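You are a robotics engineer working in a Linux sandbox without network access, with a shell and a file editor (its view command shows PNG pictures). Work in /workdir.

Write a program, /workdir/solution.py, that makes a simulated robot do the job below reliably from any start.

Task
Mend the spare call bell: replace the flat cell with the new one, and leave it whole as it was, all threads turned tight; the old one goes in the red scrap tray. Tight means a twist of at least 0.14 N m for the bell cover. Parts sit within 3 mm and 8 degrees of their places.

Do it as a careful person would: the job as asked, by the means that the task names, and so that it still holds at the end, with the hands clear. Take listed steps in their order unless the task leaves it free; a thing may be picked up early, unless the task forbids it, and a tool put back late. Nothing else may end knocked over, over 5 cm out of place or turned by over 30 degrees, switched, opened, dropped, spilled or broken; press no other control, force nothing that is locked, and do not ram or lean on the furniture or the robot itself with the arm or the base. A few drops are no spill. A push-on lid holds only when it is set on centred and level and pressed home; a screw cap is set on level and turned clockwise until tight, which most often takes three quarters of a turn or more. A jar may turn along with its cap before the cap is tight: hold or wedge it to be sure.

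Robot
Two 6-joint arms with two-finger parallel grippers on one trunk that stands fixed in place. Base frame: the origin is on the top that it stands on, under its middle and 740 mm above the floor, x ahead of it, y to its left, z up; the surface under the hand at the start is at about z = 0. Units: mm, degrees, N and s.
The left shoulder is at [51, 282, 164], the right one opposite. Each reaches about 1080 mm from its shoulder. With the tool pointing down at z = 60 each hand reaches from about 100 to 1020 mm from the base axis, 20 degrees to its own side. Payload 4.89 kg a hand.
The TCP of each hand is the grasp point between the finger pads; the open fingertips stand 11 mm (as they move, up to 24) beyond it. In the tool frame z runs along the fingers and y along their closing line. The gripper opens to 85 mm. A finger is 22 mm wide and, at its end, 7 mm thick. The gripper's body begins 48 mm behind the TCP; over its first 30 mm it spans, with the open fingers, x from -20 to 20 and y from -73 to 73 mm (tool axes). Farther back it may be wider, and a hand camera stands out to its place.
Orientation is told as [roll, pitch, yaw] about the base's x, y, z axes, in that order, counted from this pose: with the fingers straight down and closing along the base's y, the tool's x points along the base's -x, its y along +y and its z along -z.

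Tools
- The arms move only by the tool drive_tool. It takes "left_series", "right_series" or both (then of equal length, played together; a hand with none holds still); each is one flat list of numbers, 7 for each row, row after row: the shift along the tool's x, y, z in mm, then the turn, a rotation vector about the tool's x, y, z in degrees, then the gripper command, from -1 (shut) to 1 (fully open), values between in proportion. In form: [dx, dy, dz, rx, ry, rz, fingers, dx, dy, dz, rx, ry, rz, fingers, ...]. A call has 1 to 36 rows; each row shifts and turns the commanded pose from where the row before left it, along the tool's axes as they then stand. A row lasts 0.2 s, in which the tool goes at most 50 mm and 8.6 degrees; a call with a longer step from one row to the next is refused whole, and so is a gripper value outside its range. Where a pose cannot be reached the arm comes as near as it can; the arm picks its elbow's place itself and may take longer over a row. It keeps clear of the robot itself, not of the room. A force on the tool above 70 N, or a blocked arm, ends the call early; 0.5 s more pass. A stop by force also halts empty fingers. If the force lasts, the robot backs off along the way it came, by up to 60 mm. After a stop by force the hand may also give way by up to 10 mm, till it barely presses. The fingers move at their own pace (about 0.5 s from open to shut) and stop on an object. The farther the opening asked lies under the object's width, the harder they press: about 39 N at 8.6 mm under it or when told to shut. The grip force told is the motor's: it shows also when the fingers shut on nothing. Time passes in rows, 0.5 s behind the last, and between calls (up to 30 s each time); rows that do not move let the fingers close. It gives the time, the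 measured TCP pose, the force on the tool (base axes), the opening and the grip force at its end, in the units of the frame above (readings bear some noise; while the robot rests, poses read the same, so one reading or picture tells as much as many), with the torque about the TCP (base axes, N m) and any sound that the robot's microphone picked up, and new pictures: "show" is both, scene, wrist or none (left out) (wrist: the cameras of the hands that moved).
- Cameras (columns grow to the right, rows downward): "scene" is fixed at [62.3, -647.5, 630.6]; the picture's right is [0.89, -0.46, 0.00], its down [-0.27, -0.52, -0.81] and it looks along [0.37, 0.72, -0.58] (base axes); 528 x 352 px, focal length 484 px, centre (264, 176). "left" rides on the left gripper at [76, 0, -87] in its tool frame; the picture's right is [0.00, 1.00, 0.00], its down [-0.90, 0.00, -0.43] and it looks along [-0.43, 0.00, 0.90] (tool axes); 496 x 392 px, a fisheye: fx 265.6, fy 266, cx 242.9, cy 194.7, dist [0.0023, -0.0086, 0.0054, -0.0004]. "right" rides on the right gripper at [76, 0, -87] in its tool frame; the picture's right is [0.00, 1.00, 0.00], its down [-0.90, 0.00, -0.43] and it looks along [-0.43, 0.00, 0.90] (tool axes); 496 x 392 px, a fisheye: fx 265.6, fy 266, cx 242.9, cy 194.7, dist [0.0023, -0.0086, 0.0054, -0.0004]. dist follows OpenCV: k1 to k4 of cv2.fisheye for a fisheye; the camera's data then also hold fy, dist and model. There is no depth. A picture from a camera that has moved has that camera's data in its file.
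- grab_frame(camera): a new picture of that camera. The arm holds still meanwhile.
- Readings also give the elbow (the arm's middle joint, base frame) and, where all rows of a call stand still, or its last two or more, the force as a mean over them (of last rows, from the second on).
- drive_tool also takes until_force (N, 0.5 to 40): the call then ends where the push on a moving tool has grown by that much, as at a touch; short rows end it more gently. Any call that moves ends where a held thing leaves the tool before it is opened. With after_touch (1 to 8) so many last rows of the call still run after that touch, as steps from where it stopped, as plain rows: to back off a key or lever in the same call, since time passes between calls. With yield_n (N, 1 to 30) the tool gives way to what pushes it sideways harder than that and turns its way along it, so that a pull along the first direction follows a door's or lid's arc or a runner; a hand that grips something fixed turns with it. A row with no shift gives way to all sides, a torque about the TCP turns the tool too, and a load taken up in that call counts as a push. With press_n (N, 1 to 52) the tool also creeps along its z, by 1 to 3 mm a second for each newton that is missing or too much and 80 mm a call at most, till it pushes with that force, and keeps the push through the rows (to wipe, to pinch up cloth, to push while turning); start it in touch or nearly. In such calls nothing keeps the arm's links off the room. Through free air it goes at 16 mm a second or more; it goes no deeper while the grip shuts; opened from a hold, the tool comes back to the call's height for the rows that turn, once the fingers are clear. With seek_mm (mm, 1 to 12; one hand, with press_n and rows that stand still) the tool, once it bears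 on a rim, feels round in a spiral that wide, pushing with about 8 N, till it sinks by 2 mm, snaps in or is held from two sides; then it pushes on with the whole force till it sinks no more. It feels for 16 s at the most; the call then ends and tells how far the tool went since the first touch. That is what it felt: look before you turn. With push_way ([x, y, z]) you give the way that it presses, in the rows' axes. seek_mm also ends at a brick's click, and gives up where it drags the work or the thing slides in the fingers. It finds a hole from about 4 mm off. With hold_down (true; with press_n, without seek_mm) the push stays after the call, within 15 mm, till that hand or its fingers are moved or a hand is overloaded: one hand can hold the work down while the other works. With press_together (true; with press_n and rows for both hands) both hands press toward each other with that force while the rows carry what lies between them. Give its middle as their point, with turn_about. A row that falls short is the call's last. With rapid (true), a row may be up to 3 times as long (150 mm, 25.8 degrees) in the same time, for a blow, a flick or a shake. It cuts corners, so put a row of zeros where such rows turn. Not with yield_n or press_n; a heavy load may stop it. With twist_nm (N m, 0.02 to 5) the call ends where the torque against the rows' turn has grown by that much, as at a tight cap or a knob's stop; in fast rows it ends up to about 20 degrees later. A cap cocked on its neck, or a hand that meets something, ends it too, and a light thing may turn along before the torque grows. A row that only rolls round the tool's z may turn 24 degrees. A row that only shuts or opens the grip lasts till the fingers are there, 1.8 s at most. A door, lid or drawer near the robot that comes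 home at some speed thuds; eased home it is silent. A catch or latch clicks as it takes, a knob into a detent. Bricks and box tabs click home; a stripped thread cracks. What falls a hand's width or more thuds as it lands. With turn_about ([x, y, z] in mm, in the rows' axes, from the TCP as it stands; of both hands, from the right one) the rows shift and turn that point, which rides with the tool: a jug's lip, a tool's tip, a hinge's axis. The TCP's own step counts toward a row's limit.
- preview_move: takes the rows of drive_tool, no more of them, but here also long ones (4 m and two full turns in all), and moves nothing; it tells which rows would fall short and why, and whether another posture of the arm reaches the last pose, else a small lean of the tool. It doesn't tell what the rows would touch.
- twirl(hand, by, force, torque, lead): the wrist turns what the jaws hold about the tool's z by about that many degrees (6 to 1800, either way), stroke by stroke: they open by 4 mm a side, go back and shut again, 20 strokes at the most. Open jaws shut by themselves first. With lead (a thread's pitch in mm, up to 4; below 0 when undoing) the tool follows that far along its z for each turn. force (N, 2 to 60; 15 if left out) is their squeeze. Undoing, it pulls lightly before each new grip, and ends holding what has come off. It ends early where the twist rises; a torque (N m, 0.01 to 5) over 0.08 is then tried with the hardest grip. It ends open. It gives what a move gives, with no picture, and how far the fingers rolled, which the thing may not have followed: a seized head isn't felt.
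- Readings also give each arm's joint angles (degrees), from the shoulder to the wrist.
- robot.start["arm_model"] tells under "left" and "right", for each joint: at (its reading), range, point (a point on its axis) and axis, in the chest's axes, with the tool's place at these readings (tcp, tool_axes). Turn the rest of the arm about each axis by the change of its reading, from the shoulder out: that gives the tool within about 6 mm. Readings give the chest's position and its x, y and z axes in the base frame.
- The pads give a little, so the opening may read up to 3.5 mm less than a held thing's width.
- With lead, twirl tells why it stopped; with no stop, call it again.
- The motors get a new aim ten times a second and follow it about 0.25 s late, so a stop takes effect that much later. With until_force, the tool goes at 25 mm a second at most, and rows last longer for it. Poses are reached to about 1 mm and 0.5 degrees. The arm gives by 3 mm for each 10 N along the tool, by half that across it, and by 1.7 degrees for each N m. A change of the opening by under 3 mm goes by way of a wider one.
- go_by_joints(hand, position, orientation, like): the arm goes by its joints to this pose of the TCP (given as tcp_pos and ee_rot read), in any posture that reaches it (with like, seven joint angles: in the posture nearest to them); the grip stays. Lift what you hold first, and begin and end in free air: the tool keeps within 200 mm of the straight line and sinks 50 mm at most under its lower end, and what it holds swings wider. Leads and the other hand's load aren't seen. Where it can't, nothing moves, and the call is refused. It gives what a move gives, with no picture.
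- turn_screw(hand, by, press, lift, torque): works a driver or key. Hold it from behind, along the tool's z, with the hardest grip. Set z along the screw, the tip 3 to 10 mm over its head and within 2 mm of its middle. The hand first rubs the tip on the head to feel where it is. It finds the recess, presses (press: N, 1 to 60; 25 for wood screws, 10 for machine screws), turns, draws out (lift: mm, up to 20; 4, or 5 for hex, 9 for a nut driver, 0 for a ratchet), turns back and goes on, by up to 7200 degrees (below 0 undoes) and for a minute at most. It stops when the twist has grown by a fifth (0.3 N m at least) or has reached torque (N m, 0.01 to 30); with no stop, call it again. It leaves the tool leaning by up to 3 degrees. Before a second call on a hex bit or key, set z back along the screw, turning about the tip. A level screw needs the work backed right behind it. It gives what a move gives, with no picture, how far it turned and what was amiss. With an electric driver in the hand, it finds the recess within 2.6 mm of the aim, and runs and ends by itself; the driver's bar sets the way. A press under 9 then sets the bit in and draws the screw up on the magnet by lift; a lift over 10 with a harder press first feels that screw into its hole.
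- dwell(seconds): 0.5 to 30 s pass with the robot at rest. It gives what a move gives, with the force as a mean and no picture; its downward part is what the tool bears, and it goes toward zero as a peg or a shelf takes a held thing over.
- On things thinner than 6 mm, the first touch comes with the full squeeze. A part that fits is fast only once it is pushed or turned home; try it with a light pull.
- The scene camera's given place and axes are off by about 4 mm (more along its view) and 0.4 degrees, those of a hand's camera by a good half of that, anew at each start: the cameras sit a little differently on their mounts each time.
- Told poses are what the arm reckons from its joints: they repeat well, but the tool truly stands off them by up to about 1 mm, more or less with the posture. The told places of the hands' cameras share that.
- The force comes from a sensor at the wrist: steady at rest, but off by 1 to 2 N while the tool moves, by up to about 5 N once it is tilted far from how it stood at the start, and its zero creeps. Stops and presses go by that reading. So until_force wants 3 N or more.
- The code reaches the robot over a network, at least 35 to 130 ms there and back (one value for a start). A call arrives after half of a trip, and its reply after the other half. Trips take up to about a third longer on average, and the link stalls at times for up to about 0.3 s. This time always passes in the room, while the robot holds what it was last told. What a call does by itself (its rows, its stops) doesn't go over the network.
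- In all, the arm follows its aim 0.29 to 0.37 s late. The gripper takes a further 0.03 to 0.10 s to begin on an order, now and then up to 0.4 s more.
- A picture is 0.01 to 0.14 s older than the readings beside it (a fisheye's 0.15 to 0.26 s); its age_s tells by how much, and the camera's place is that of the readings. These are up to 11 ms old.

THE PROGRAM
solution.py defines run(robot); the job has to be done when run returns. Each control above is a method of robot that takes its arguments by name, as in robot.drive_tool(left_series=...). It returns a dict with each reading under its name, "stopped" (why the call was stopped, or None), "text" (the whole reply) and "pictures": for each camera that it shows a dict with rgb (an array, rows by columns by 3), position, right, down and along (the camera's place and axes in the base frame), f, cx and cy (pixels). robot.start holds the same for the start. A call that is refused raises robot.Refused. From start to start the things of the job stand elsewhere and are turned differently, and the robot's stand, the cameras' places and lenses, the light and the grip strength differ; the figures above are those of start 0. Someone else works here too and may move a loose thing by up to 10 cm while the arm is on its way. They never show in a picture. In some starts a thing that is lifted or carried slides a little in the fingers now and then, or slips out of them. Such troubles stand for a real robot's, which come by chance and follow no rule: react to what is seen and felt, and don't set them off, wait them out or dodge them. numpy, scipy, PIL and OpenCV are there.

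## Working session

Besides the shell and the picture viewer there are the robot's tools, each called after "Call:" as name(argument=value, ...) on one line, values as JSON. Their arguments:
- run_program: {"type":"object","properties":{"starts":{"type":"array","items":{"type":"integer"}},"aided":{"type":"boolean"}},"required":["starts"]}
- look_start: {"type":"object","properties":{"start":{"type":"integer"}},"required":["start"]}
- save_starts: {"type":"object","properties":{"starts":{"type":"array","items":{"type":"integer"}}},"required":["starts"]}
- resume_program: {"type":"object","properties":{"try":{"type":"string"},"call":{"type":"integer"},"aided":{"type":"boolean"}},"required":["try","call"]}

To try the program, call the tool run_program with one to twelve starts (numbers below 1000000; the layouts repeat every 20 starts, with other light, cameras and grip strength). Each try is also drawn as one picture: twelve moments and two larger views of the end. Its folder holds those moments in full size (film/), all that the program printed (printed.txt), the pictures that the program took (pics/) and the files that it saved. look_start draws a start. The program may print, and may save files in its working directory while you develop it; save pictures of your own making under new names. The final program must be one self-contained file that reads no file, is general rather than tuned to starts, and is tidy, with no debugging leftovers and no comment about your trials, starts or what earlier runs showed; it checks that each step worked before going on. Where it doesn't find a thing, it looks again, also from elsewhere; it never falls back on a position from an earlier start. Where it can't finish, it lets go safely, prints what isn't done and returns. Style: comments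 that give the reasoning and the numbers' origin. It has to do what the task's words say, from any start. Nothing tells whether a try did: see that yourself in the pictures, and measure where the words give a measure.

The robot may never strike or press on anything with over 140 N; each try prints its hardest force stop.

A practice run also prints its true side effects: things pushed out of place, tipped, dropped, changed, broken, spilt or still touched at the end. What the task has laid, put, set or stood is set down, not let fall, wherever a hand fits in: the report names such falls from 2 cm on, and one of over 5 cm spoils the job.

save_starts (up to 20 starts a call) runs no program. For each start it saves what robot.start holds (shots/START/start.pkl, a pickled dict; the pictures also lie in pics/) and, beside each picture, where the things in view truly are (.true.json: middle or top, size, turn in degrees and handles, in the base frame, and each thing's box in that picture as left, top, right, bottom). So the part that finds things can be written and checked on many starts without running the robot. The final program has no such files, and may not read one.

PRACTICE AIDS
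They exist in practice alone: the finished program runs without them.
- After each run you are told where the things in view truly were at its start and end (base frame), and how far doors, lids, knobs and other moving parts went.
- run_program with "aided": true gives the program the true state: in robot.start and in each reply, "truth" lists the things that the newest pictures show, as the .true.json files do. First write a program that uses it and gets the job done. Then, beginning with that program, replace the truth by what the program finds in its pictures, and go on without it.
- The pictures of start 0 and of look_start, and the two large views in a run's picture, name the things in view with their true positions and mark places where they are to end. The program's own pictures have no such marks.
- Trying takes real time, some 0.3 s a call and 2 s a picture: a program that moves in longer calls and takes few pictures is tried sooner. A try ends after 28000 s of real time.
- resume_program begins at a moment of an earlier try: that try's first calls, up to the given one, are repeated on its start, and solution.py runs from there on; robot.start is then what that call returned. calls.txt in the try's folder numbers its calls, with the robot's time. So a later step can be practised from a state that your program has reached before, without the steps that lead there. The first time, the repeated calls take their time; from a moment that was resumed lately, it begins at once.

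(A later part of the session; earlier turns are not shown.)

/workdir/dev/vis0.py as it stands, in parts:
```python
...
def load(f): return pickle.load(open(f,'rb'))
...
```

View /workdir/m1.png

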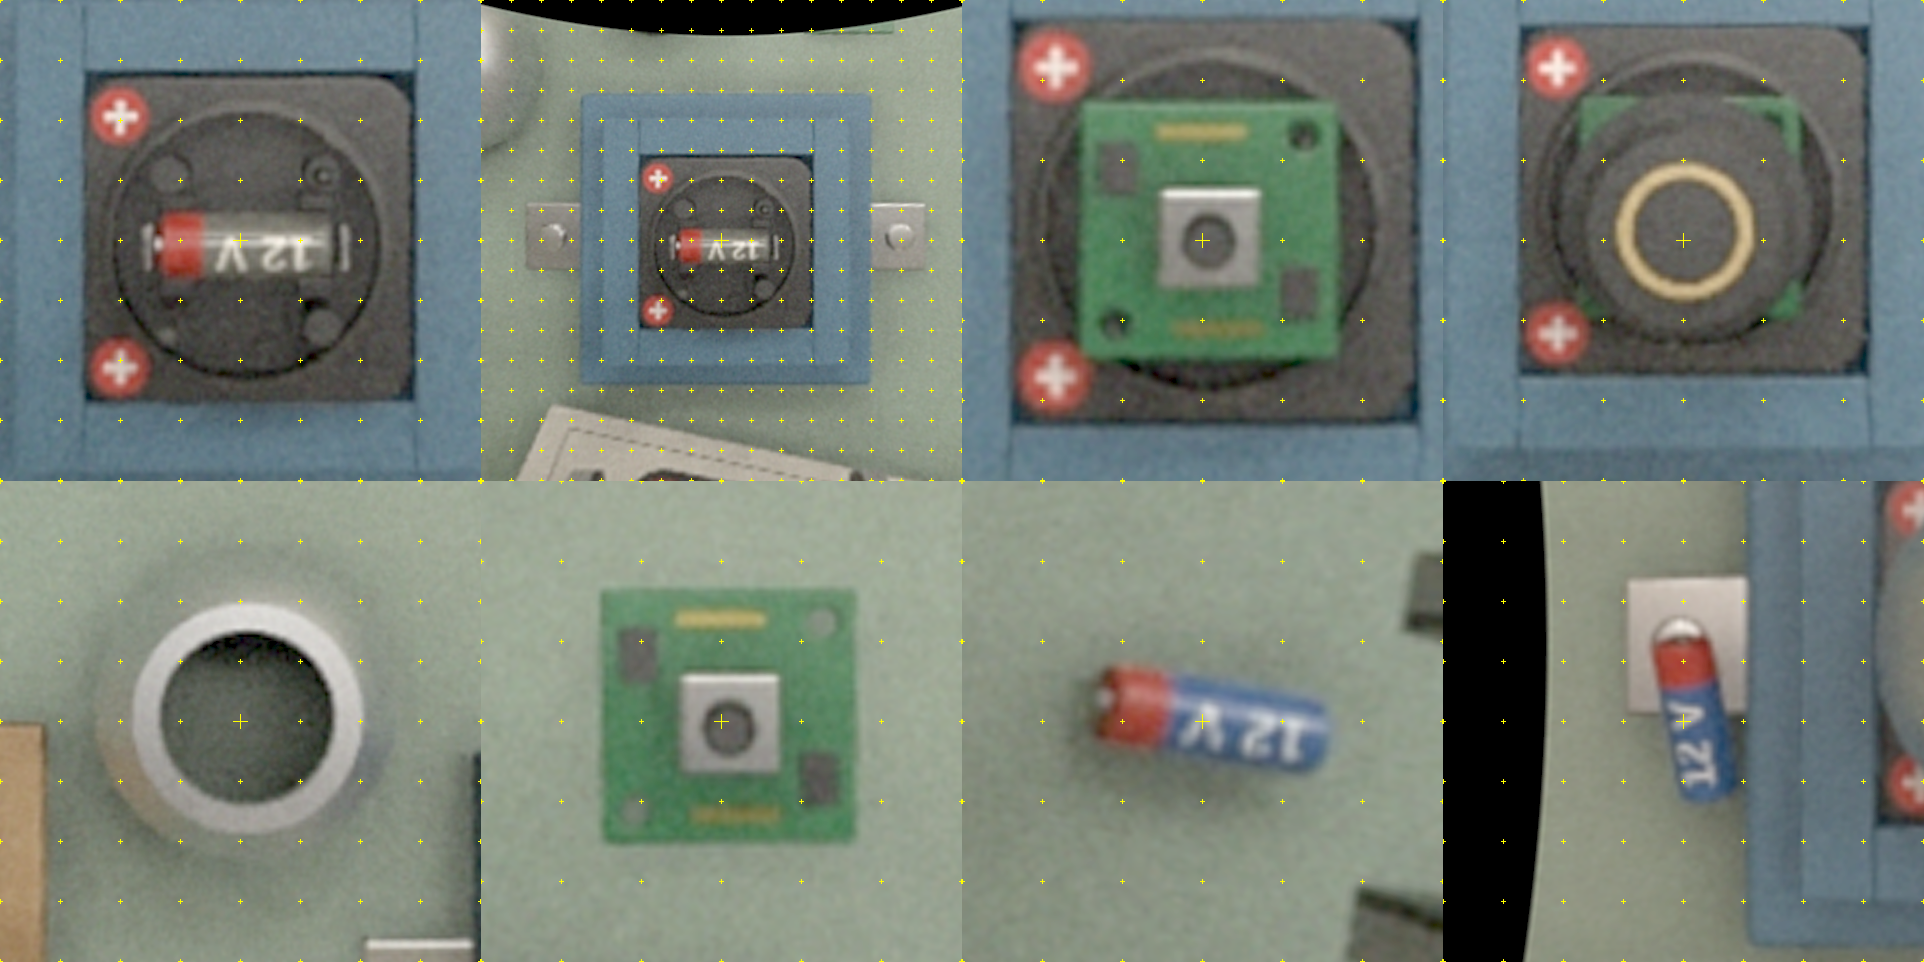

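```bash
cd /workdir && ls -la . dev runs && cat dev/motion0.py
```

```text
.:
total 8984
drwxr-xr-x  7 agent agent    4096 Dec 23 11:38 .
drwxr-xr-x 22 root  root     4096 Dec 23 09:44 ..
-rw-r--r--  1 agent agent 5045131 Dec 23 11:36 all_scene.png
drwxr-xr-x  2 agent agent    4096 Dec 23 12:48 dev
-rw-r--r--  1 agent agent 1862847 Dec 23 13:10 m1.png
-rw-r--r--  1 agent agent 2243092 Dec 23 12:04 m2.png
drwxr-xr-x  2 agent agent    4096 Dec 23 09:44 pics
drwxr-xr-x 26 agent agent    4096 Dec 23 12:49 runs
drwxr-xr-x 22 agent agent    4096 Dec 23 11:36 shots
-rw-r--r--  1 agent agent   14800 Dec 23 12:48 solution.py
drwxr-xr-x  3 agent agent    4096 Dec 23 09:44 start0

dev:
total 60
drwxr-xr-x 2 agent agent 4096 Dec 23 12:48 .
drwxr-xr-x 7 agent agent 4096 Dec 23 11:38 ..
-rw-r--r-- 1 agent agent  326 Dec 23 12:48 brief.sh
-rw-r--r-- 1 agent agent 2105 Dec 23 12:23 e1.py
-rw-r--r-- 1 agent agent 8226 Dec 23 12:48 job0.py
-rw-r--r-- 1 agent agent 1629 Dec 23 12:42 job_prev.py
-rw-r--r-- 1 agent agent   32 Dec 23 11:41 last.sh
-rw-r--r-- 1 agent agent 1598 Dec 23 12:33 lay.py
-rw-r--r-- 1 agent agent 4093 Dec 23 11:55 lib0.py
-rw-r--r-- 1 agent agent  707 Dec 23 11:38 mont.py
-rw-r--r-- 1 agent agent 6574 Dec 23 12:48 motion0.py
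-rw-r--r-- 1 agent agent 1140 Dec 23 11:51 vis0.py

runs:
total 104
drwxr-xr-x 26 agent agent 4096 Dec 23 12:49 .
drwxr-xr-x  7 agent agent 4096 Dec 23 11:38 ..
drwxr-xr-x  4 agent agent 4096 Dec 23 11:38 002_start0
drwxr-xr-x  4 agent agent 4096 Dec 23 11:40 003_start0
drwxr-xr-x  4 agent agent 4096 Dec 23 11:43 004_start0
drwxr-xr-x  4 agent agent 4096 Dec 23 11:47 005_start0
drwxr-xr-x  4 agent agent 4096 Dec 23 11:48 006_start0
drwxr-xr-x  4 agent agent 4096 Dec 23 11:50 007_start0
drwxr-xr-x  4 agent agent 4096 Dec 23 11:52 008_start0
drwxr-xr-x  4 agent agent 4096 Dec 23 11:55 009_start0
drwxr-xr-x  4 agent agent 4096 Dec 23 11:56 010_start0
drwxr-xr-x  4 agent agent 4096 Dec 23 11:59 011_start0
drwxr-xr-x  4 agent agent 4096 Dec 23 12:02 012_start0
drwxr-xr-x  4 agent agent 4096 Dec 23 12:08 013_start0
drwxr-xr-x  3 agent agent 4096 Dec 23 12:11 014_start0
drwxr-xr-x  4 agent agent 4096 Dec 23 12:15 015_start0
drwxr-xr-x  4 agent agent 4096 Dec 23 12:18 016_start0
drwxr-xr-x  4 agent agent 4096 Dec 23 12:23 017_start0
drwxr-xr-x  4 agent agent 4096 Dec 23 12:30 018_start0
drwxr-xr-x  4 agent agent 4096 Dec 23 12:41 019_start18
drwxr-xr-x  4 agent agent 4096 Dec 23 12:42 019_start7
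drwxr-xr-x  4 agent agent 4096 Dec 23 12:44 020_start18
drwxr-xr-x  4 agent agent 4096 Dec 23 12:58 021_start11
drwxr-xr-x  4 agent agent 4096 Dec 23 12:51 021_start12
drwxr-xr-x  4 agent agent 4096 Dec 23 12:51 021_start14
drwxr-xr-x  4 agent agent 4096 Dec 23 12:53 021_start18
import re, pickle, json
import cv2
import numpy as np
from scipy.spatial.transform import Rotation

class GiveUp(Exception): pass
class Slipped(Exception): pass
class OutOfReach(Exception): pass
UP = np.array([0.0, 0.0, 1.0])
def attitude(yaw, lean=0.0, roll=0.0):
    return Rotation.from_euler('xyz', [roll, lean, yaw], degrees=True).as_matrix() @ np.diag([-1.0, 1.0, -1.0])
def heading(a): return np.array([np.cos(np.radians(a)), np.sin(np.radians(a)), 0.0])
def wrap(a, mid=0.0, period=360.0): return (a - mid + period / 2) % period - period / 2 + mid
def at(p, z): return np.array([p[0], p[1], z], float)
def tip_depth(w): return float(np.interp(w, [0, 12, 20, 35, 45, 57, 65, 85], [24.3, 24.6, 24.5, 23.1, 22.1, 19.8, 17.8, 11.1]))
def corner(yaw, lean, w=10): return attitude(yaw, lean) @ [-11.0 * np.sign(lean), 0, tip_depth(w)]

class Hand:
    def __init__(self, rig, side):
        self.rig, self.side = rig, side
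        self.opening = 85.0; self.loaded = True; self.sign = 1 if side == 'right' else -1
        self.resync()
    def read(self, name): return self.rig.reply[f'{self.side}_{name}']
    @property
    def position(self): return np.array(self.read('tcp_pos'), float)
    @property
    def axes(self):
        roll, lean, yaw = self.read('ee_rot'); return attitude(yaw, lean, roll)
    @property
    def width(self): return self.read('gripper_width')
    def resync(self):
        joints = self.read('joint angles')
        turn = (joints[0] - joints[6]) * (1 if self.side == 'right' else -1)
        _, self.lean, yaw = self.read('ee_rot')
        self.yaw = wrap(yaw, turn)
        self.lean = round(self.lean / 5) * 5
        self.aim, self.aim_axes = self.position, self.axes
    def move(self, *points, yaw=None, lean=None, opening=None, step=35.0, **options):
        yaw = self.yaw if yaw is None else yaw
        lean = self.lean if lean is None else lean
        if opening is not None: self.opening = opening
        poses = []
        here, angles = self.aim, np.array([self.yaw, self.lean], float)
        points = [np.asarray(p, float) for p in points] or [here]
        legs = [np.linalg.norm(b - a) for a, b in zip([here] + points, points)]
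        for i, point in enumerate(points):
            goal = np.array([yaw, lean], float) if i >= np.argmax(legs) else angles
            n = int(max(1, np.ceil(legs[i] / step), np.ceil(np.linalg.norm(goal - angles) / 7.5)))
            poses += [(here + (point - here) * k / n, angles + (goal - angles) * k / n) for k in range(1, n + 1)]
            here, angles = point, goal
        for first in range(0, len(poses), 36):
            rows = []
            for point, angles in poses[first:first + 36]:
                axes = attitude(*angles)
                rows += [*self.aim_axes.T @ (point - self.aim), *Rotation.from_matrix(self.aim_axes.T @ axes).as_rotvec(degrees=True), self.opening / 42.5 - 1]
                self.aim, self.aim_axes, (self.yaw, self.lean) = point, axes, angles
            reply = self.rig.call('drive_tool', **{f'{self.side}_series': [float(v) for v in rows]}, **options)
            if 'out of reach' in reply['text']:
                self.resync(); raise OutOfReach(reply['text'])
            if reply['stopped']:
                for hand in self.rig.hands: hand.aim = hand.position
                if len(poses) > 1 and np.ptp([a for _, a in poses], axis=0).max() > 0: self.resync()
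                if 'left the tool' in reply['stopped']:
                    if self.loaded: raise Slipped
                    return self.move(*points[-1:], yaw=yaw, lean=lean, step=step, **options)
                return True
        return False
    def reaches(self, *poses):
        rows, here, axes, angles = [], self.aim, self.aim_axes, np.array([self.yaw, self.lean], float)
        for point, yaw, lean in poses:
            n = int(max(1, np.ceil(np.abs([yaw, lean] - angles).max() / 60)))
            start, first = here, angles
            for k in range(1, n + 1):
                p = start + (point - start) * k / n; angles = first + ([yaw, lean] - first) * k / n; A = attitude(*angles)
                rows += [*axes.T @ (p - here), *Rotation.from_matrix(axes.T @ A).as_rotvec(degrees=True), self.opening / 42.5 - 1]
                here, axes = p, A
        t = self.rig.robot.preview_move(**{f'{self.side}_series': [float(v) for v in rows]})['text']; self.rig.n += 1
        if 'every row' not in t: self.rig.note('    no', self.side, np.round(poses[-1][0]), poses[-1][1:], t[20:110])
        return 'every row' in t
    def settle(self, point, tolerance=0.3):
        point = np.asarray(point, float)
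        self.move(point, step=10)
        for _ in range(4):
            miss = point - self.position
            if np.abs(miss).max() < tolerance: break
            self.move(self.aim + 0.8 * miss)
    def touch(self, depth, force=4.0, step=2.0):
        return self.move(self.aim - depth * UP, step=step, until_force=force)
    def grip(self, opening): self.move(opening=opening)

class Rig:
    def __init__(self, robot):
        self.robot, self.reply = robot, robot.start
        self.hands = [Hand(self, 'left'), Hand(self, 'right')]
        self.left, self.right = self.hands
        self.log = open('log.txt', 'w'); self.n = 0; self.T = {}
    def note(self, *a): print(*a, file=self.log, flush=True)
    def call(self, name, **k):
        self.reply = r = getattr(self.robot, name)(**k); self.n += 1
        h = 'left' if 'left_series' in k or k.get('hand') == 'left' else 'right'
        self.note(self.n, r['clock'], name[:5], h[0], r[h+'_tcp_pos'], r[h+'_ee_rot'], 'F', r[h+'_force'], 'w', r[h+'_gripper_width'], r[h+'_grasp_force'],
                  [x[:110] for x in r['text'].split('\n') if not x.startswith(('left_','right_','chest','clock','right joints','left joints'))])
        return r
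    def look(self, tag, side=None):
        side = side or self.W.side
        r = self.robot.grab_frame(camera=side); self.n += 1
        d = dict(r['pictures'][side]); d['side'] = side; d['reading'] = {k: v for k, v in self.reply.items() if k not in ('pictures', 'truth')}; d['truth'] = r.get('truth')
        pickle.dump(d, open('%03d_%s.pkl' % (self.n, tag), 'wb'))
        for t in r.get('truth', []):
            if 'centre' in t:
                o = self.T.get(t['name'])
                if o is None or np.abs(np.array(o['centre']) - t['centre']).max() > 1.5 or abs(wrap(o['yaw'] - t['yaw'])) > 3:
                    self.note('    T', tag, t['name'], t['centre'], t['yaw'], t['tilt'])
                self.T[t['name']] = t
        return d
```

```bash
cd /workdir && cat dev/job0.py && cat dev/vis0.py dev/brief.sh dev/last.sh dev/mont.py
```

```text
PARTS = {'cover': ('bell cover', 20, 23.0, 75, 51), 'key': ('bell key', 42, 28.7, 45, 23), 'board': ('switch board', 32, 28.5, 24, 6)}
HALF = {'cover': 14, 'key': 7, 'board': 7.4}
def run(robot):
    g = Rig(robot)
    try: job(g); print('done')
    except (Slipped, OutOfReach, GiveUp) as e:
        g.note('FAIL', repr(e)[:400]); print('FAIL', type(e).__name__, g.n)
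        R = g.W; R.loaded = False; R.resync(); g.look('fail'); R.move(R.aim + 60 * UP); g.look('fail'); R.move(R.aim + 40 * UP, lean=0, opening=85); g.look('fail')
def job(g):
    def pos(n): return np.array(g.T[n]['centre'], float)
    def look_at(p, yaw, tag, height=35):
        R.move(at(p, p[2] + height + 25) + 55 * heading(yaw), yaw=yaw, lean=0); return g.look(tag)
    def park(h): h.move(at(h.aim, 380), lean=0); h.move([380, -450 * h.sign, 380], yaw=0)
    park(g.left); g.W = g.right
    g.right.move(at(g.right.aim, 380), [300, -20, 380]); g.look('survey')
    B = at(pos('bell key'), 0)
    R, L = (g.right, g.left) if B[1] > -10 else (g.left, g.right); s = R.sign; g.W = R; L.loaded = False
    if s < 0: park(g.right); R.move([300, 20, 380]); g.look('survey')
    for yaw in (-90, 0, 90):
        R.move(B + [-20, 0, 230], yaw=yaw); g.look('high')
    for yaw in (90, 0, -90):
        R.move(at(B, 110) + 50 * heading(yaw), yaw=yaw); g.look('low')
    cell = pos('new cell')
    spots = [B + d for d in ([-60, -95 * s, 0], [-90, -25 * s, 0], [-90, 45 * s, 0], [-60, 100 * s, 0], [-120, 100 * s, 0], [10, 110, 0], [10, -103, 0], [-125, -100 * s, 0])]
    spots = [q for q in spots if np.linalg.norm((q - cell)[:2]) > 65 and q[0] > 135 and q[1] * s > -170][:3]
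    spot = dict(zip(('cover', 'key', 'board'), spots)); g.note(spot)
    def pick(part, yaw=0):
        name, seat, gz, wide, tight = PARTS[part]
        for _ in range(3):
            p = pos(name); R.grip(wide)
            R.move(at(R.aim, max(R.aim[2], 95)), at(p, 95) + 55 * heading(yaw), yaw=yaw, lean=0)
            look_at(p + HALF[part] * UP, yaw, part)
            if np.linalg.norm(pos(name) - p) < 5: break
        p = pos(name); z = p[2] - HALF[part] + gz
        R.move(at(p, R.aim[2]), at(p, z + 22)); g.look(part + '_over')
        R.settle(at(p, z)); R.grip(tight); g.look(part + '_grip')
    def put(part, p, z0, carry, yaw=None):
        name, seat, gz, wide, tight = PARTS[part]
        R.move(at(R.aim, carry + gz), at(p, carry + gz), yaw=yaw, step=20)
        if z0: R.settle(at(p, carry + gz))
        else: R.move(at(p, gz + 6), step=20)
        g.look(part + '_held')
        R.touch(R.aim[2] - z0 - gz + 5); g.note('  put', part, R.position[2] - gz)
    def leave(part):
        R.grip(PARTS[part][3]); R.move(R.aim + 30 * UP); g.look(part + '_left')
    R.move(at(B, 110), yaw=0, opening=75); R.settle(at(B, 43))
    r = g.call('twirl', hand=R.side, by=-1080, force=20, lead=-2); R.resync(); R.opening = 48
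    if 'come off' not in r['text']: raise GiveUp('cover')
    put('cover', spot['cover'], 0, 61, yaw=0); leave('cover')
    pick('key'); put('key', spot['key'], 0, 52); leave('key')
    pick('board'); put('board', spot['board'], 0, 41); leave('board')
    # old cell
    Y = -90 * s
    R.move(at(R.aim, 100), at(B, 100) - [10, 0, 0], yaw=0, opening=56); look_at(B + 25 * UP, 0, 'bay')
    c = corner(Y + 4.5, 45)
    R.move(B + [0, 0, 100], yaw=Y + 4.5); R.move(B + [0, 0, 52] - c, lean=45); g.look('leanbay')
    F = at(pos('bell foot'), 0)
    R.grip(13); R.settle(F + 38 * UP - c); g.look('leanover')
    L.move(F + [-10, 200 * s, 380], yaw=Y, opening=48)
    for lean, az in ((40, 0), (35, 0), (35, 10), (35, 20), (35, 30), (30, 30)):
        yl = Y - az * s; cl = corner(yl, -lean, 48); back = -attitude(yl, -lean)[:, 2]; way = [F + 30 * UP - cl + back * d for d in (150, 0)]
        if L.reaches((way[0], yl, -lean), (way[1], yl, -lean), (way[1] - 16 * UP, yl, -lean)): break
    else: raise GiveUp('no hold')
    g.note('  hold', lean, az)
    L.move(way[0], yaw=yl, lean=-lean); L.move(way[1])
    R.touch(20); g.note('  corner', R.position + c - F); L.touch(16); g.note('  left corner', L.position + cl - F)
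    L.move(L.aim - 5 * UP); R.move(R.aim - 4.5 * UP); R.grip(0); g.note('  corner', R.position + c - F, R.read('force'))
    R.move(R.aim + 22 * UP, step=5); g.look('pulled')
    L.move(way[1], way[0]); L.move(F + [-10, 200 * s, 380], yaw=Y, lean=0); park(L)
    R.move(R.aim + 8 * UP)
    for _ in range(2):
        t = pos('scrap tray')
        for lean in (45, 35, 25, 15):
            c = corner(Y, lean)
            if R.reaches((at(t, 55) - c, Y, lean), (at(t, 5) - c, Y, lean)): break
        g.note('  tray lean', lean)
        R.move(at(t, 55) - c, yaw=Y, lean=lean, step=20); g.look('tray')
        if np.linalg.norm(pos('scrap tray') - t) < 5: break
    t = pos('scrap tray'); R.move(at(t, 55) - c, at(t, 20) - c, step=20); g.look('intray'); R.touch(18); R.grip(14); R.move(R.aim + 50 * UP); g.look('trayed')
    # new cell
    c = corner(Y, 45)
    R.move(at(R.aim, 120), B + [-30, 0, 120], yaw=0, lean=0, opening=22)
    things = list(spot.values())
    stage = [q for q in (B + d for d in ([-90, 0, 0], [-90, 60 * s, 0], [-140, 50 * s, 0], [-140, 120 * s, 0], [-100, 140 * s, 0], [0, 112 * s, 0], [-100, 210 * s, 0], [-150, -20 * s, 0])) if q[0] > 130 and all(np.linalg.norm((q - o)[:2]) > 50 and np.linalg.norm((q + [0, -30 * s, 0] - o)[:2]) > 50 for o in things)]
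    stage = next(q for q in stage if R.reaches((at(q, 50) - c, Y, 45), (at(q, 2) - c, Y, 45))); g.note('  stage', stage)
    def plan(H):
        p = pos('new cell'); a = g.T['new cell']['yaw']
        for lean in (0, 20, -20, 35, -35):
            for yaw in sorted((wrap(a, 42 * H.sign), wrap(a + 180, 42 * H.sign)), key=lambda y: abs(y - (0 if p[0] > 150 else 150 * H.sign))):
                k = corner(yaw, lean); via = np.array([min(max(p[0], 200), B[0] - 40), p[1], 130])
                if abs(yaw - 42 * H.sign) < 145 and H.reaches((via, yaw, lean), (at(p, 60) - k, yaw, lean), (at(p, 2) - k, yaw, lean)): return yaw, lean, k, via
    H = R
    for _ in range(3):
        p = pos('new cell'); best = plan(H)
        if best is None and H is R: park(R); H = g.W = L; H.loaded = True; H.move([300, -100 * H.sign, 380], B + [-30, 0, 150], opening=22); best = plan(H)
        if best is None: raise GiveUp('no grip')
        yaw, lean, k, via = best; g.note('  cell grip', H.side, yaw, lean)
        H.move(via, yaw=yaw, lean=lean); H.move(at(p, 60) - k); g.look('cell')
        if np.linalg.norm(pos('new cell') - p) < 5: break
    p = pos('new cell'); turn = 180 if abs(wrap(g.T['new cell']['yaw'] - yaw)) > 90 else 0
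    H.move(at(p, 30) - k); g.look('cell_over')
    if H.touch(30 - p[2] + 3, step=5): g.note('  cell blocked')
    H.grip(4); H.move(H.aim + 40 * UP); g.look('cell_held')
    y2 = wrap(-90 + turn, 42 * H.sign); k2 = corner(y2, lean)
    H.move(at(via, H.aim[2])); H.move(at(stage, 45) - k2, yaw=y2, step=20); H.move(at(stage, 8) - k2); H.touch(12); H.grip(20); H.move(H.aim + 45 * UP)
    if H is not R: park(H); g.W = R; R.move([300, -100 * s, 380], B + [-30, 0, 150])
    R.move(at(stage, 110), yaw=Y, lean=0, opening=24)
    for _ in range(3):
        p = pos('new cell') if _ else stage
        R.move(at(p, 30) - c, yaw=Y, lean=45); g.look('leancell')
        if np.linalg.norm((pos('new cell') - p)[:2]) < 5: break
    p = pos('new cell'); R.settle(at(p, 3) - c); R.grip(0); g.look('leancell_grip'); R.move(R.aim + 45 * UP); g.look('leancell_held')
    F = at(pos('bell foot'), 0) + [0, -0.7, 0]
    R.move(F + 48 * UP - c, step=20); R.settle(F + 37 * UP - c); g.look('leancell_bay')
    R.move(F + 19.5 * UP - c, step=2); g.note('  in', R.position + c - F)
    R.move(R.position); R.grip(13); R.move(R.aim + 28 * UP); R.grip(56); g.look('inserted')
    R.move(B + [0, 0, 100], lean=0); look_at(B + 25 * UP, 0, 'bay2')
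    for part, carry in (('board', 41), ('key', 52), ('cover', 61)):
        pick(part); put(part, at(pos('bell foot'), 0), PARTS[part][1], carry)
        if part != 'cover': leave(part); look_at(B + 45 * UP, 0, part + '_on')
    r = g.call('twirl', hand=R.side, by=1080, force=20, lead=2, torque=0.24); R.resync(); R.opening = 70
    R.move(R.aim + 60 * UP, opening=75); look_at(B + 50 * UP, 0, 'end')
import numpy as np, cv2, pickle
def load(f): return pickle.load(open(f,'rb'))
def project(pic,P):
    d=np.asarray(P,float)-pic['position']
    x,y,z=d@np.asarray(pic['right']),d@np.asarray(pic['down']),d@np.asarray(pic['along'])
    if pic.get('model')=='fisheye':
        r=np.hypot(x,y); t=np.arctan2(r,z); k=pic['dist']
        s=t*(1+k[0]*t**2+k[1]*t**4+k[2]*t**6+k[3]*t**8)/np.maximum(r,1e-9)
    else: s=1/z
    return np.stack([pic['cx']+pic['f']*x*s,pic['cy']+pic.get('fy',pic['f'])*y*s],-1)
def rect(pic,c,z,half,res,grid=10):
    # rows: +x down, cols: +y right
    a=np.arange(-half,half+1e-6,res)
    X,Y=np.meshgrid(c[0]+a,c[1]+a,indexing='ij')
    uv=project(pic,np.stack([X,Y,np.full_like(X,z)],-1)).astype(np.float32)
    im=cv2.remap(pic['rgb'],uv[...,0],uv[...,1],cv2.INTER_CUBIC)[...,::-1]
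    im=(255*np.clip(im/200.,0,1)**0.55).astype(np.uint8).copy()
    if grid:
        for gx in np.arange(-(half//grid)*grid,half+1,grid):
            for gy in np.arange(-(half//grid)*grid,half+1,grid):
                cv2.drawMarker(im,(int((gy+half)/res),int((gx+half)/res)),(0,255,255),0,5 if gx or gy else 15,1)
    return im
# brief.sh N : the notable lines of the last N runs
for d in $(ls -dtr /workdir/runs/* | tail -$1); do echo == $(basename $d); grep -E "^  |FAIL|'[a-z]" $d/log.txt | grep -vE 'changed by as much|T survey|^\{' | sed -E 's/^[0-9]+ [0-9.]+ (drive|twirl) (.) \[[^]]*\] \[[^]]*\] /\2 /' | grep -vE "${2:-zzzz}" | cut -c1-190; done
ls -d /workdir/runs/* | tail -1
import sys,pickle,cv2,numpy as np
# mont.py out scale cols files...
out=sys.argv[1]; sc=float(sys.argv[2]); cols=int(sys.argv[3]); ims=[]
for f in sys.argv[4:]:
    if f.endswith('.pkl'): im=pickle.load(open(f,'rb'))['rgb'][...,::-1]
    else: im=cv2.imread(f)
    im=(255*(im/255.)**0.7).astype(np.uint8)
    im=cv2.resize(im,None,fx=sc,fy=sc,interpolation=cv2.INTER_CUBIC)
    cv2.putText(im,'/'.join(f.split('/')[-2:]),(3,14),0,0.5,(0,255,255),1)
    ims.append(im)
H=max(i.shape[0] for i in ims); W=max(i.shape[1] for i in ims)
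rows=-(-len(ims)//cols); M=np.zeros((rows*H,cols*W,3),np.uint8)
for k,i in enumerate(ims): M[k//cols*H:k//cols*H+i.shape[0],k%cols*W:k%cols*W+i.shape[1]]=i
cv2.imwrite(out,M)
```

```bash
cd /workdir && ls runs/021_start11 runs/021_start18 runs/021_start12 | head -150; python3 -c "
import pickle,json
d=pickle.load(open('runs/021_start11/'+sorted(f for f in __import__('os').listdir('runs/021_start11') if f.endswith('pkl'))[0],'rb'))
for k,v in d.items():
    if k not in('rgb',): print(k,str(v)[:3000])
"
```

```text
runs/021_start11:
004_survey.pkl
006_high.pkl
008_high.pkl
010_high.pkl
012_low.pkl
014_low.pkl
016_low.pkl
026_cover_held.pkl
030_cover_left.pkl
034_key.pkl
036_key_over.pkl
043_key_grip.pkl
046_key_held.pkl
050_key_left.pkl
054_board.pkl
056_board_over.pkl
063_board_grip.pkl
066_board_held.pkl
070_board_left.pkl
073_bay.pkl
076_leanbay.pkl
083_leanover.pkl
094_pulled.pkl
102_tray.pkl
104_intray.pkl
108_trayed.pkl
114_cell.pkl
116_cell_over.pkl
120_cell_held.pkl
129_leancell.pkl
136_leancell_grip.pkl
138_leancell_held.pkl
145_leancell_bay.pkl
151_inserted.pkl
154_bay2.pkl
158_board.pkl
160_board_over.pkl
167_board_grip.pkl
174_board_held.pkl
178_board_left.pkl
180_board_on.pkl
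184_key.pkl
186_key_over.pkl
192_key_grip.pkl
199_key_held.pkl
203_key_left.pkl
205_key_on.pkl
209_cover.pkl
211_cover_over.pkl
215_cover_grip.pkl
219_cover_held.pkl
224_end.pkl
calls.txt
film
film.png
log.txt
pics
printed.txt
solution.py

runs/021_start12:
004_survey.pkl
008_survey.pkl
010_high.pkl
012_high.pkl
014_high.pkl
016_low.pkl
018_low.pkl
020_low.pkl
030_cover_held.pkl
034_cover_left.pkl
038_key.pkl
040_key_over.pkl
047_key_grip.pkl
050_key_held.pkl
054_key_left.pkl
calls.txt
film
film.png
log.txt
pics
printed.txt
solution.py

runs/021_start18:
004_survey.pkl
006_high.pkl
008_high.pkl
010_high.pkl
012_low.pkl
014_low.pkl
016_low.pkl
026_cover_held.pkl
030_cover_left.pkl
034_key.pkl
036_key_over.pkl
043_key_grip.pkl
046_key_held.pkl
050_key_left.pkl
054_board.pkl
056_board_over.pkl
063_board_grip.pkl
066_board_held.pkl
070_board_left.pkl
073_bay.pkl
076_leanbay.pkl
083_leanover.pkl
094_pulled.pkl
103_tray.pkl
105_intray.pkl
109_trayed.pkl
calls.txt
film
film.png
log.txt
pics
printed.txt
solution.py
position [223.5 -19.1 467.6]
right [-2.e-03  1.e+00  3.e-04]
down [0.9015 0.0017 0.4326]
along [ 0.4326  0.0012 -0.9015]
f 265.6
cx 242.9
cy 194.7
fy 266.0
dist [ 0.0023 -0.0086  0.0054 -0.0004]
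model fisheye
age_s 0.193
side right
reading {'stopped': None, 'text': "clock: 6.2\nleft_tcp_pos: [380.0, 449.7, 379.8]\nleft_ee_rot: [-0.1, 0.1, 0.1]\nleft_force: [-0.4, -0.1, -0.1]\nleft_moment: [0.0, -0.05, -0.02]\nleft_gripper_width: 85.0\nleft_grasp_force: 0.0\nleft_joint angles: [-30.0, -26.8, 0.0, 105.2, 78.3, 89.9, -29.9]\nleft_elbow: [-101.9, 318.1, 543.1]\nright_tcp_pos: [299.7, -19.7, 380.2]\nright_ee_rot: [0.0, -0.2, 0.0]\nright_force: [-0.4, -0.5, -0.1]\nright_moment: [0.09, -0.05, 0.0]\nright_gripper_width: 85.0\nright_grasp_force: 0.1\nright_joint angles: [42.5, -5.9, 0.0, 90.8, 85.0, 90.2, 42.4]\nright_elbow: [23.0, -443.9, 587.1]\nright joints allow a turn about the tool's z of: [130.0, -210.0]\nchest position: [0.0, 0.0, 164.0]\nchest axes: [[1.0, 0.0, 0.0], [0.0, 1.0, 0.0], [0.0, 0.0, 1.0]]", 'clock': 6.2, 'left_tcp_pos': [380.0, 449.7, 379.8], 'left_ee_rot': [-0.1, 0.1, 0.1], 'left_force': [-0.4, -0.1, -0.1], 'left_moment': [0.0, -0.05, -0.02], 'left_gripper_width': 85.0, 'left_grasp_force': 0.0, 'left_joint angles': [-30.0, -26.8, 0.0, 105.2, 78.3, 89.9, -29.9], 'left_elbow': [-101.9, 318.1, 543.1], 'right_tcp_pos': [299.7, -19.7, 380.2], 'right_ee_rot': [0.0, -0.2, 0.0], 'right_force': [-0.4, -0.5, -0.1], 'right_moment': [0.09, -0.05, 0.0], 'right_gripper_width': 85.0, 'right_grasp_force': 0.1, 'right_joint angles': [42.5, -5.9, 0.0, 90.8, 85.0, 90.2, 42.4], 'right_elbow': [23.0, -443.9, 587.1], "right joints allow a turn about the tool's z of": [130.0, -210.0], 'chest position': [0.0, 0.0, 164.0], 'chest axes': [[1.0, 0.0, 0.0], [0.0, 1.0, 0.0], [0.0, 0.0, 1.0]]}
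truth [{'name': 'bell key', 'centre': [355.0, 50.0, 49.0], 'size': [35.0, 33.0, 14.0], 'yaw': -90.0, 'tilt': 0, 'foot_top_z': [42.0, 56.0]}, {'name': 'new cell', 'centre': [444.0, -174.0, 5.0], 'size': [28.0, 10.0, 10.0], 'yaw': -100.0, 'tilt': 0, 'foot_top_z': [0.0, 10.0]}, {'name': 'bell cover', 'centre': [355.0, 50.0, 34.0], 'size': [57.0, 57.0, 28.0], 'yaw': -90.0, 'tilt': 0, 'foot_top_z': [20.0, 48.0]}, {'name': 'red scrap tray', 'top': [335.0, 250.0, 4.0], 'size': [88.0, 68.0], 'yaw': -90.0}, {'name': 'bell foot', 'centre': [355.0, 50.0, 24.0], 'size': [56.0, 56.0, 24.0], 'yaw': -90.0, 'tilt': 0, 'foot_top_z': [12.0, 36.0]}, {'name': 'cell rest', 'centre': [335.0, -110.0, 5.0], 'size': [50.0, 70.0, 10.0], 'yaw': -90.0, 'tilt': 0, 'foot_top_z': [0.0, 10.0]}, {'name': 'scrap tray', 'centre': [335.0, 250.0, 15.0], 'size': [100.0, 80.0, 30.0], 'yaw': -90.0, 'tilt': 0, 'foot_top_z': [0.0, 30.0]}, {'name': 'bell leaflet', 'centre': [552.0, 174.0, 133.0], 'size': [420.0, 193.0, 265.0], 'yaw': -102.0, 'tilt': 0, 'foot_top_z': [0.0, 265.0]}]
```

```bash
cd /workdir && python3 dev/mont.py m1.png 0.8 4 $(ls runs/021_start11/*.pkl | head -16)
```

```text
(no output)
```

View /workdir/m1.png

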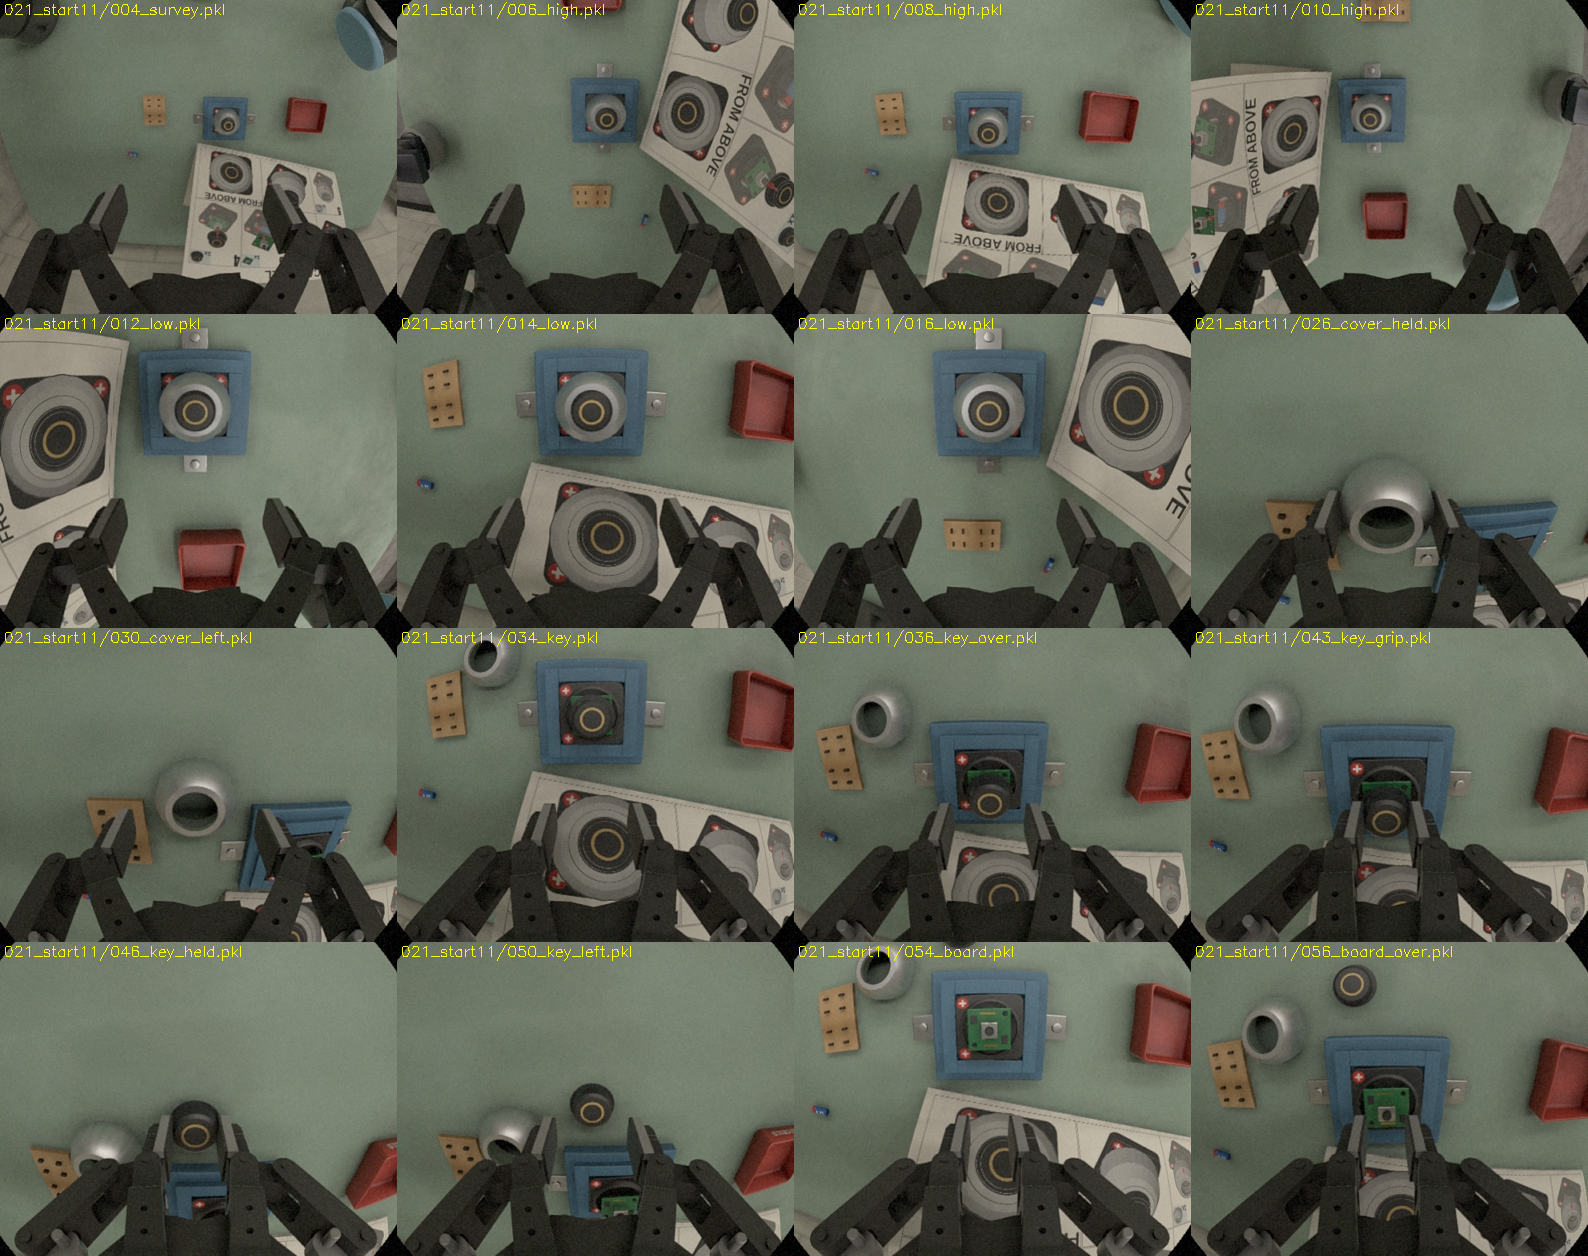

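```bash
cd /workdir && python3 dev/mont.py m1.png 0.8 4 $(ls runs/021_start11/*.pkl | sed -n 17,36p); python3 dev/mont.py m2.png 0.8 4 $(ls runs/021_start11/*.pkl | sed -n 37,52p)
```

```text
(no output)
```

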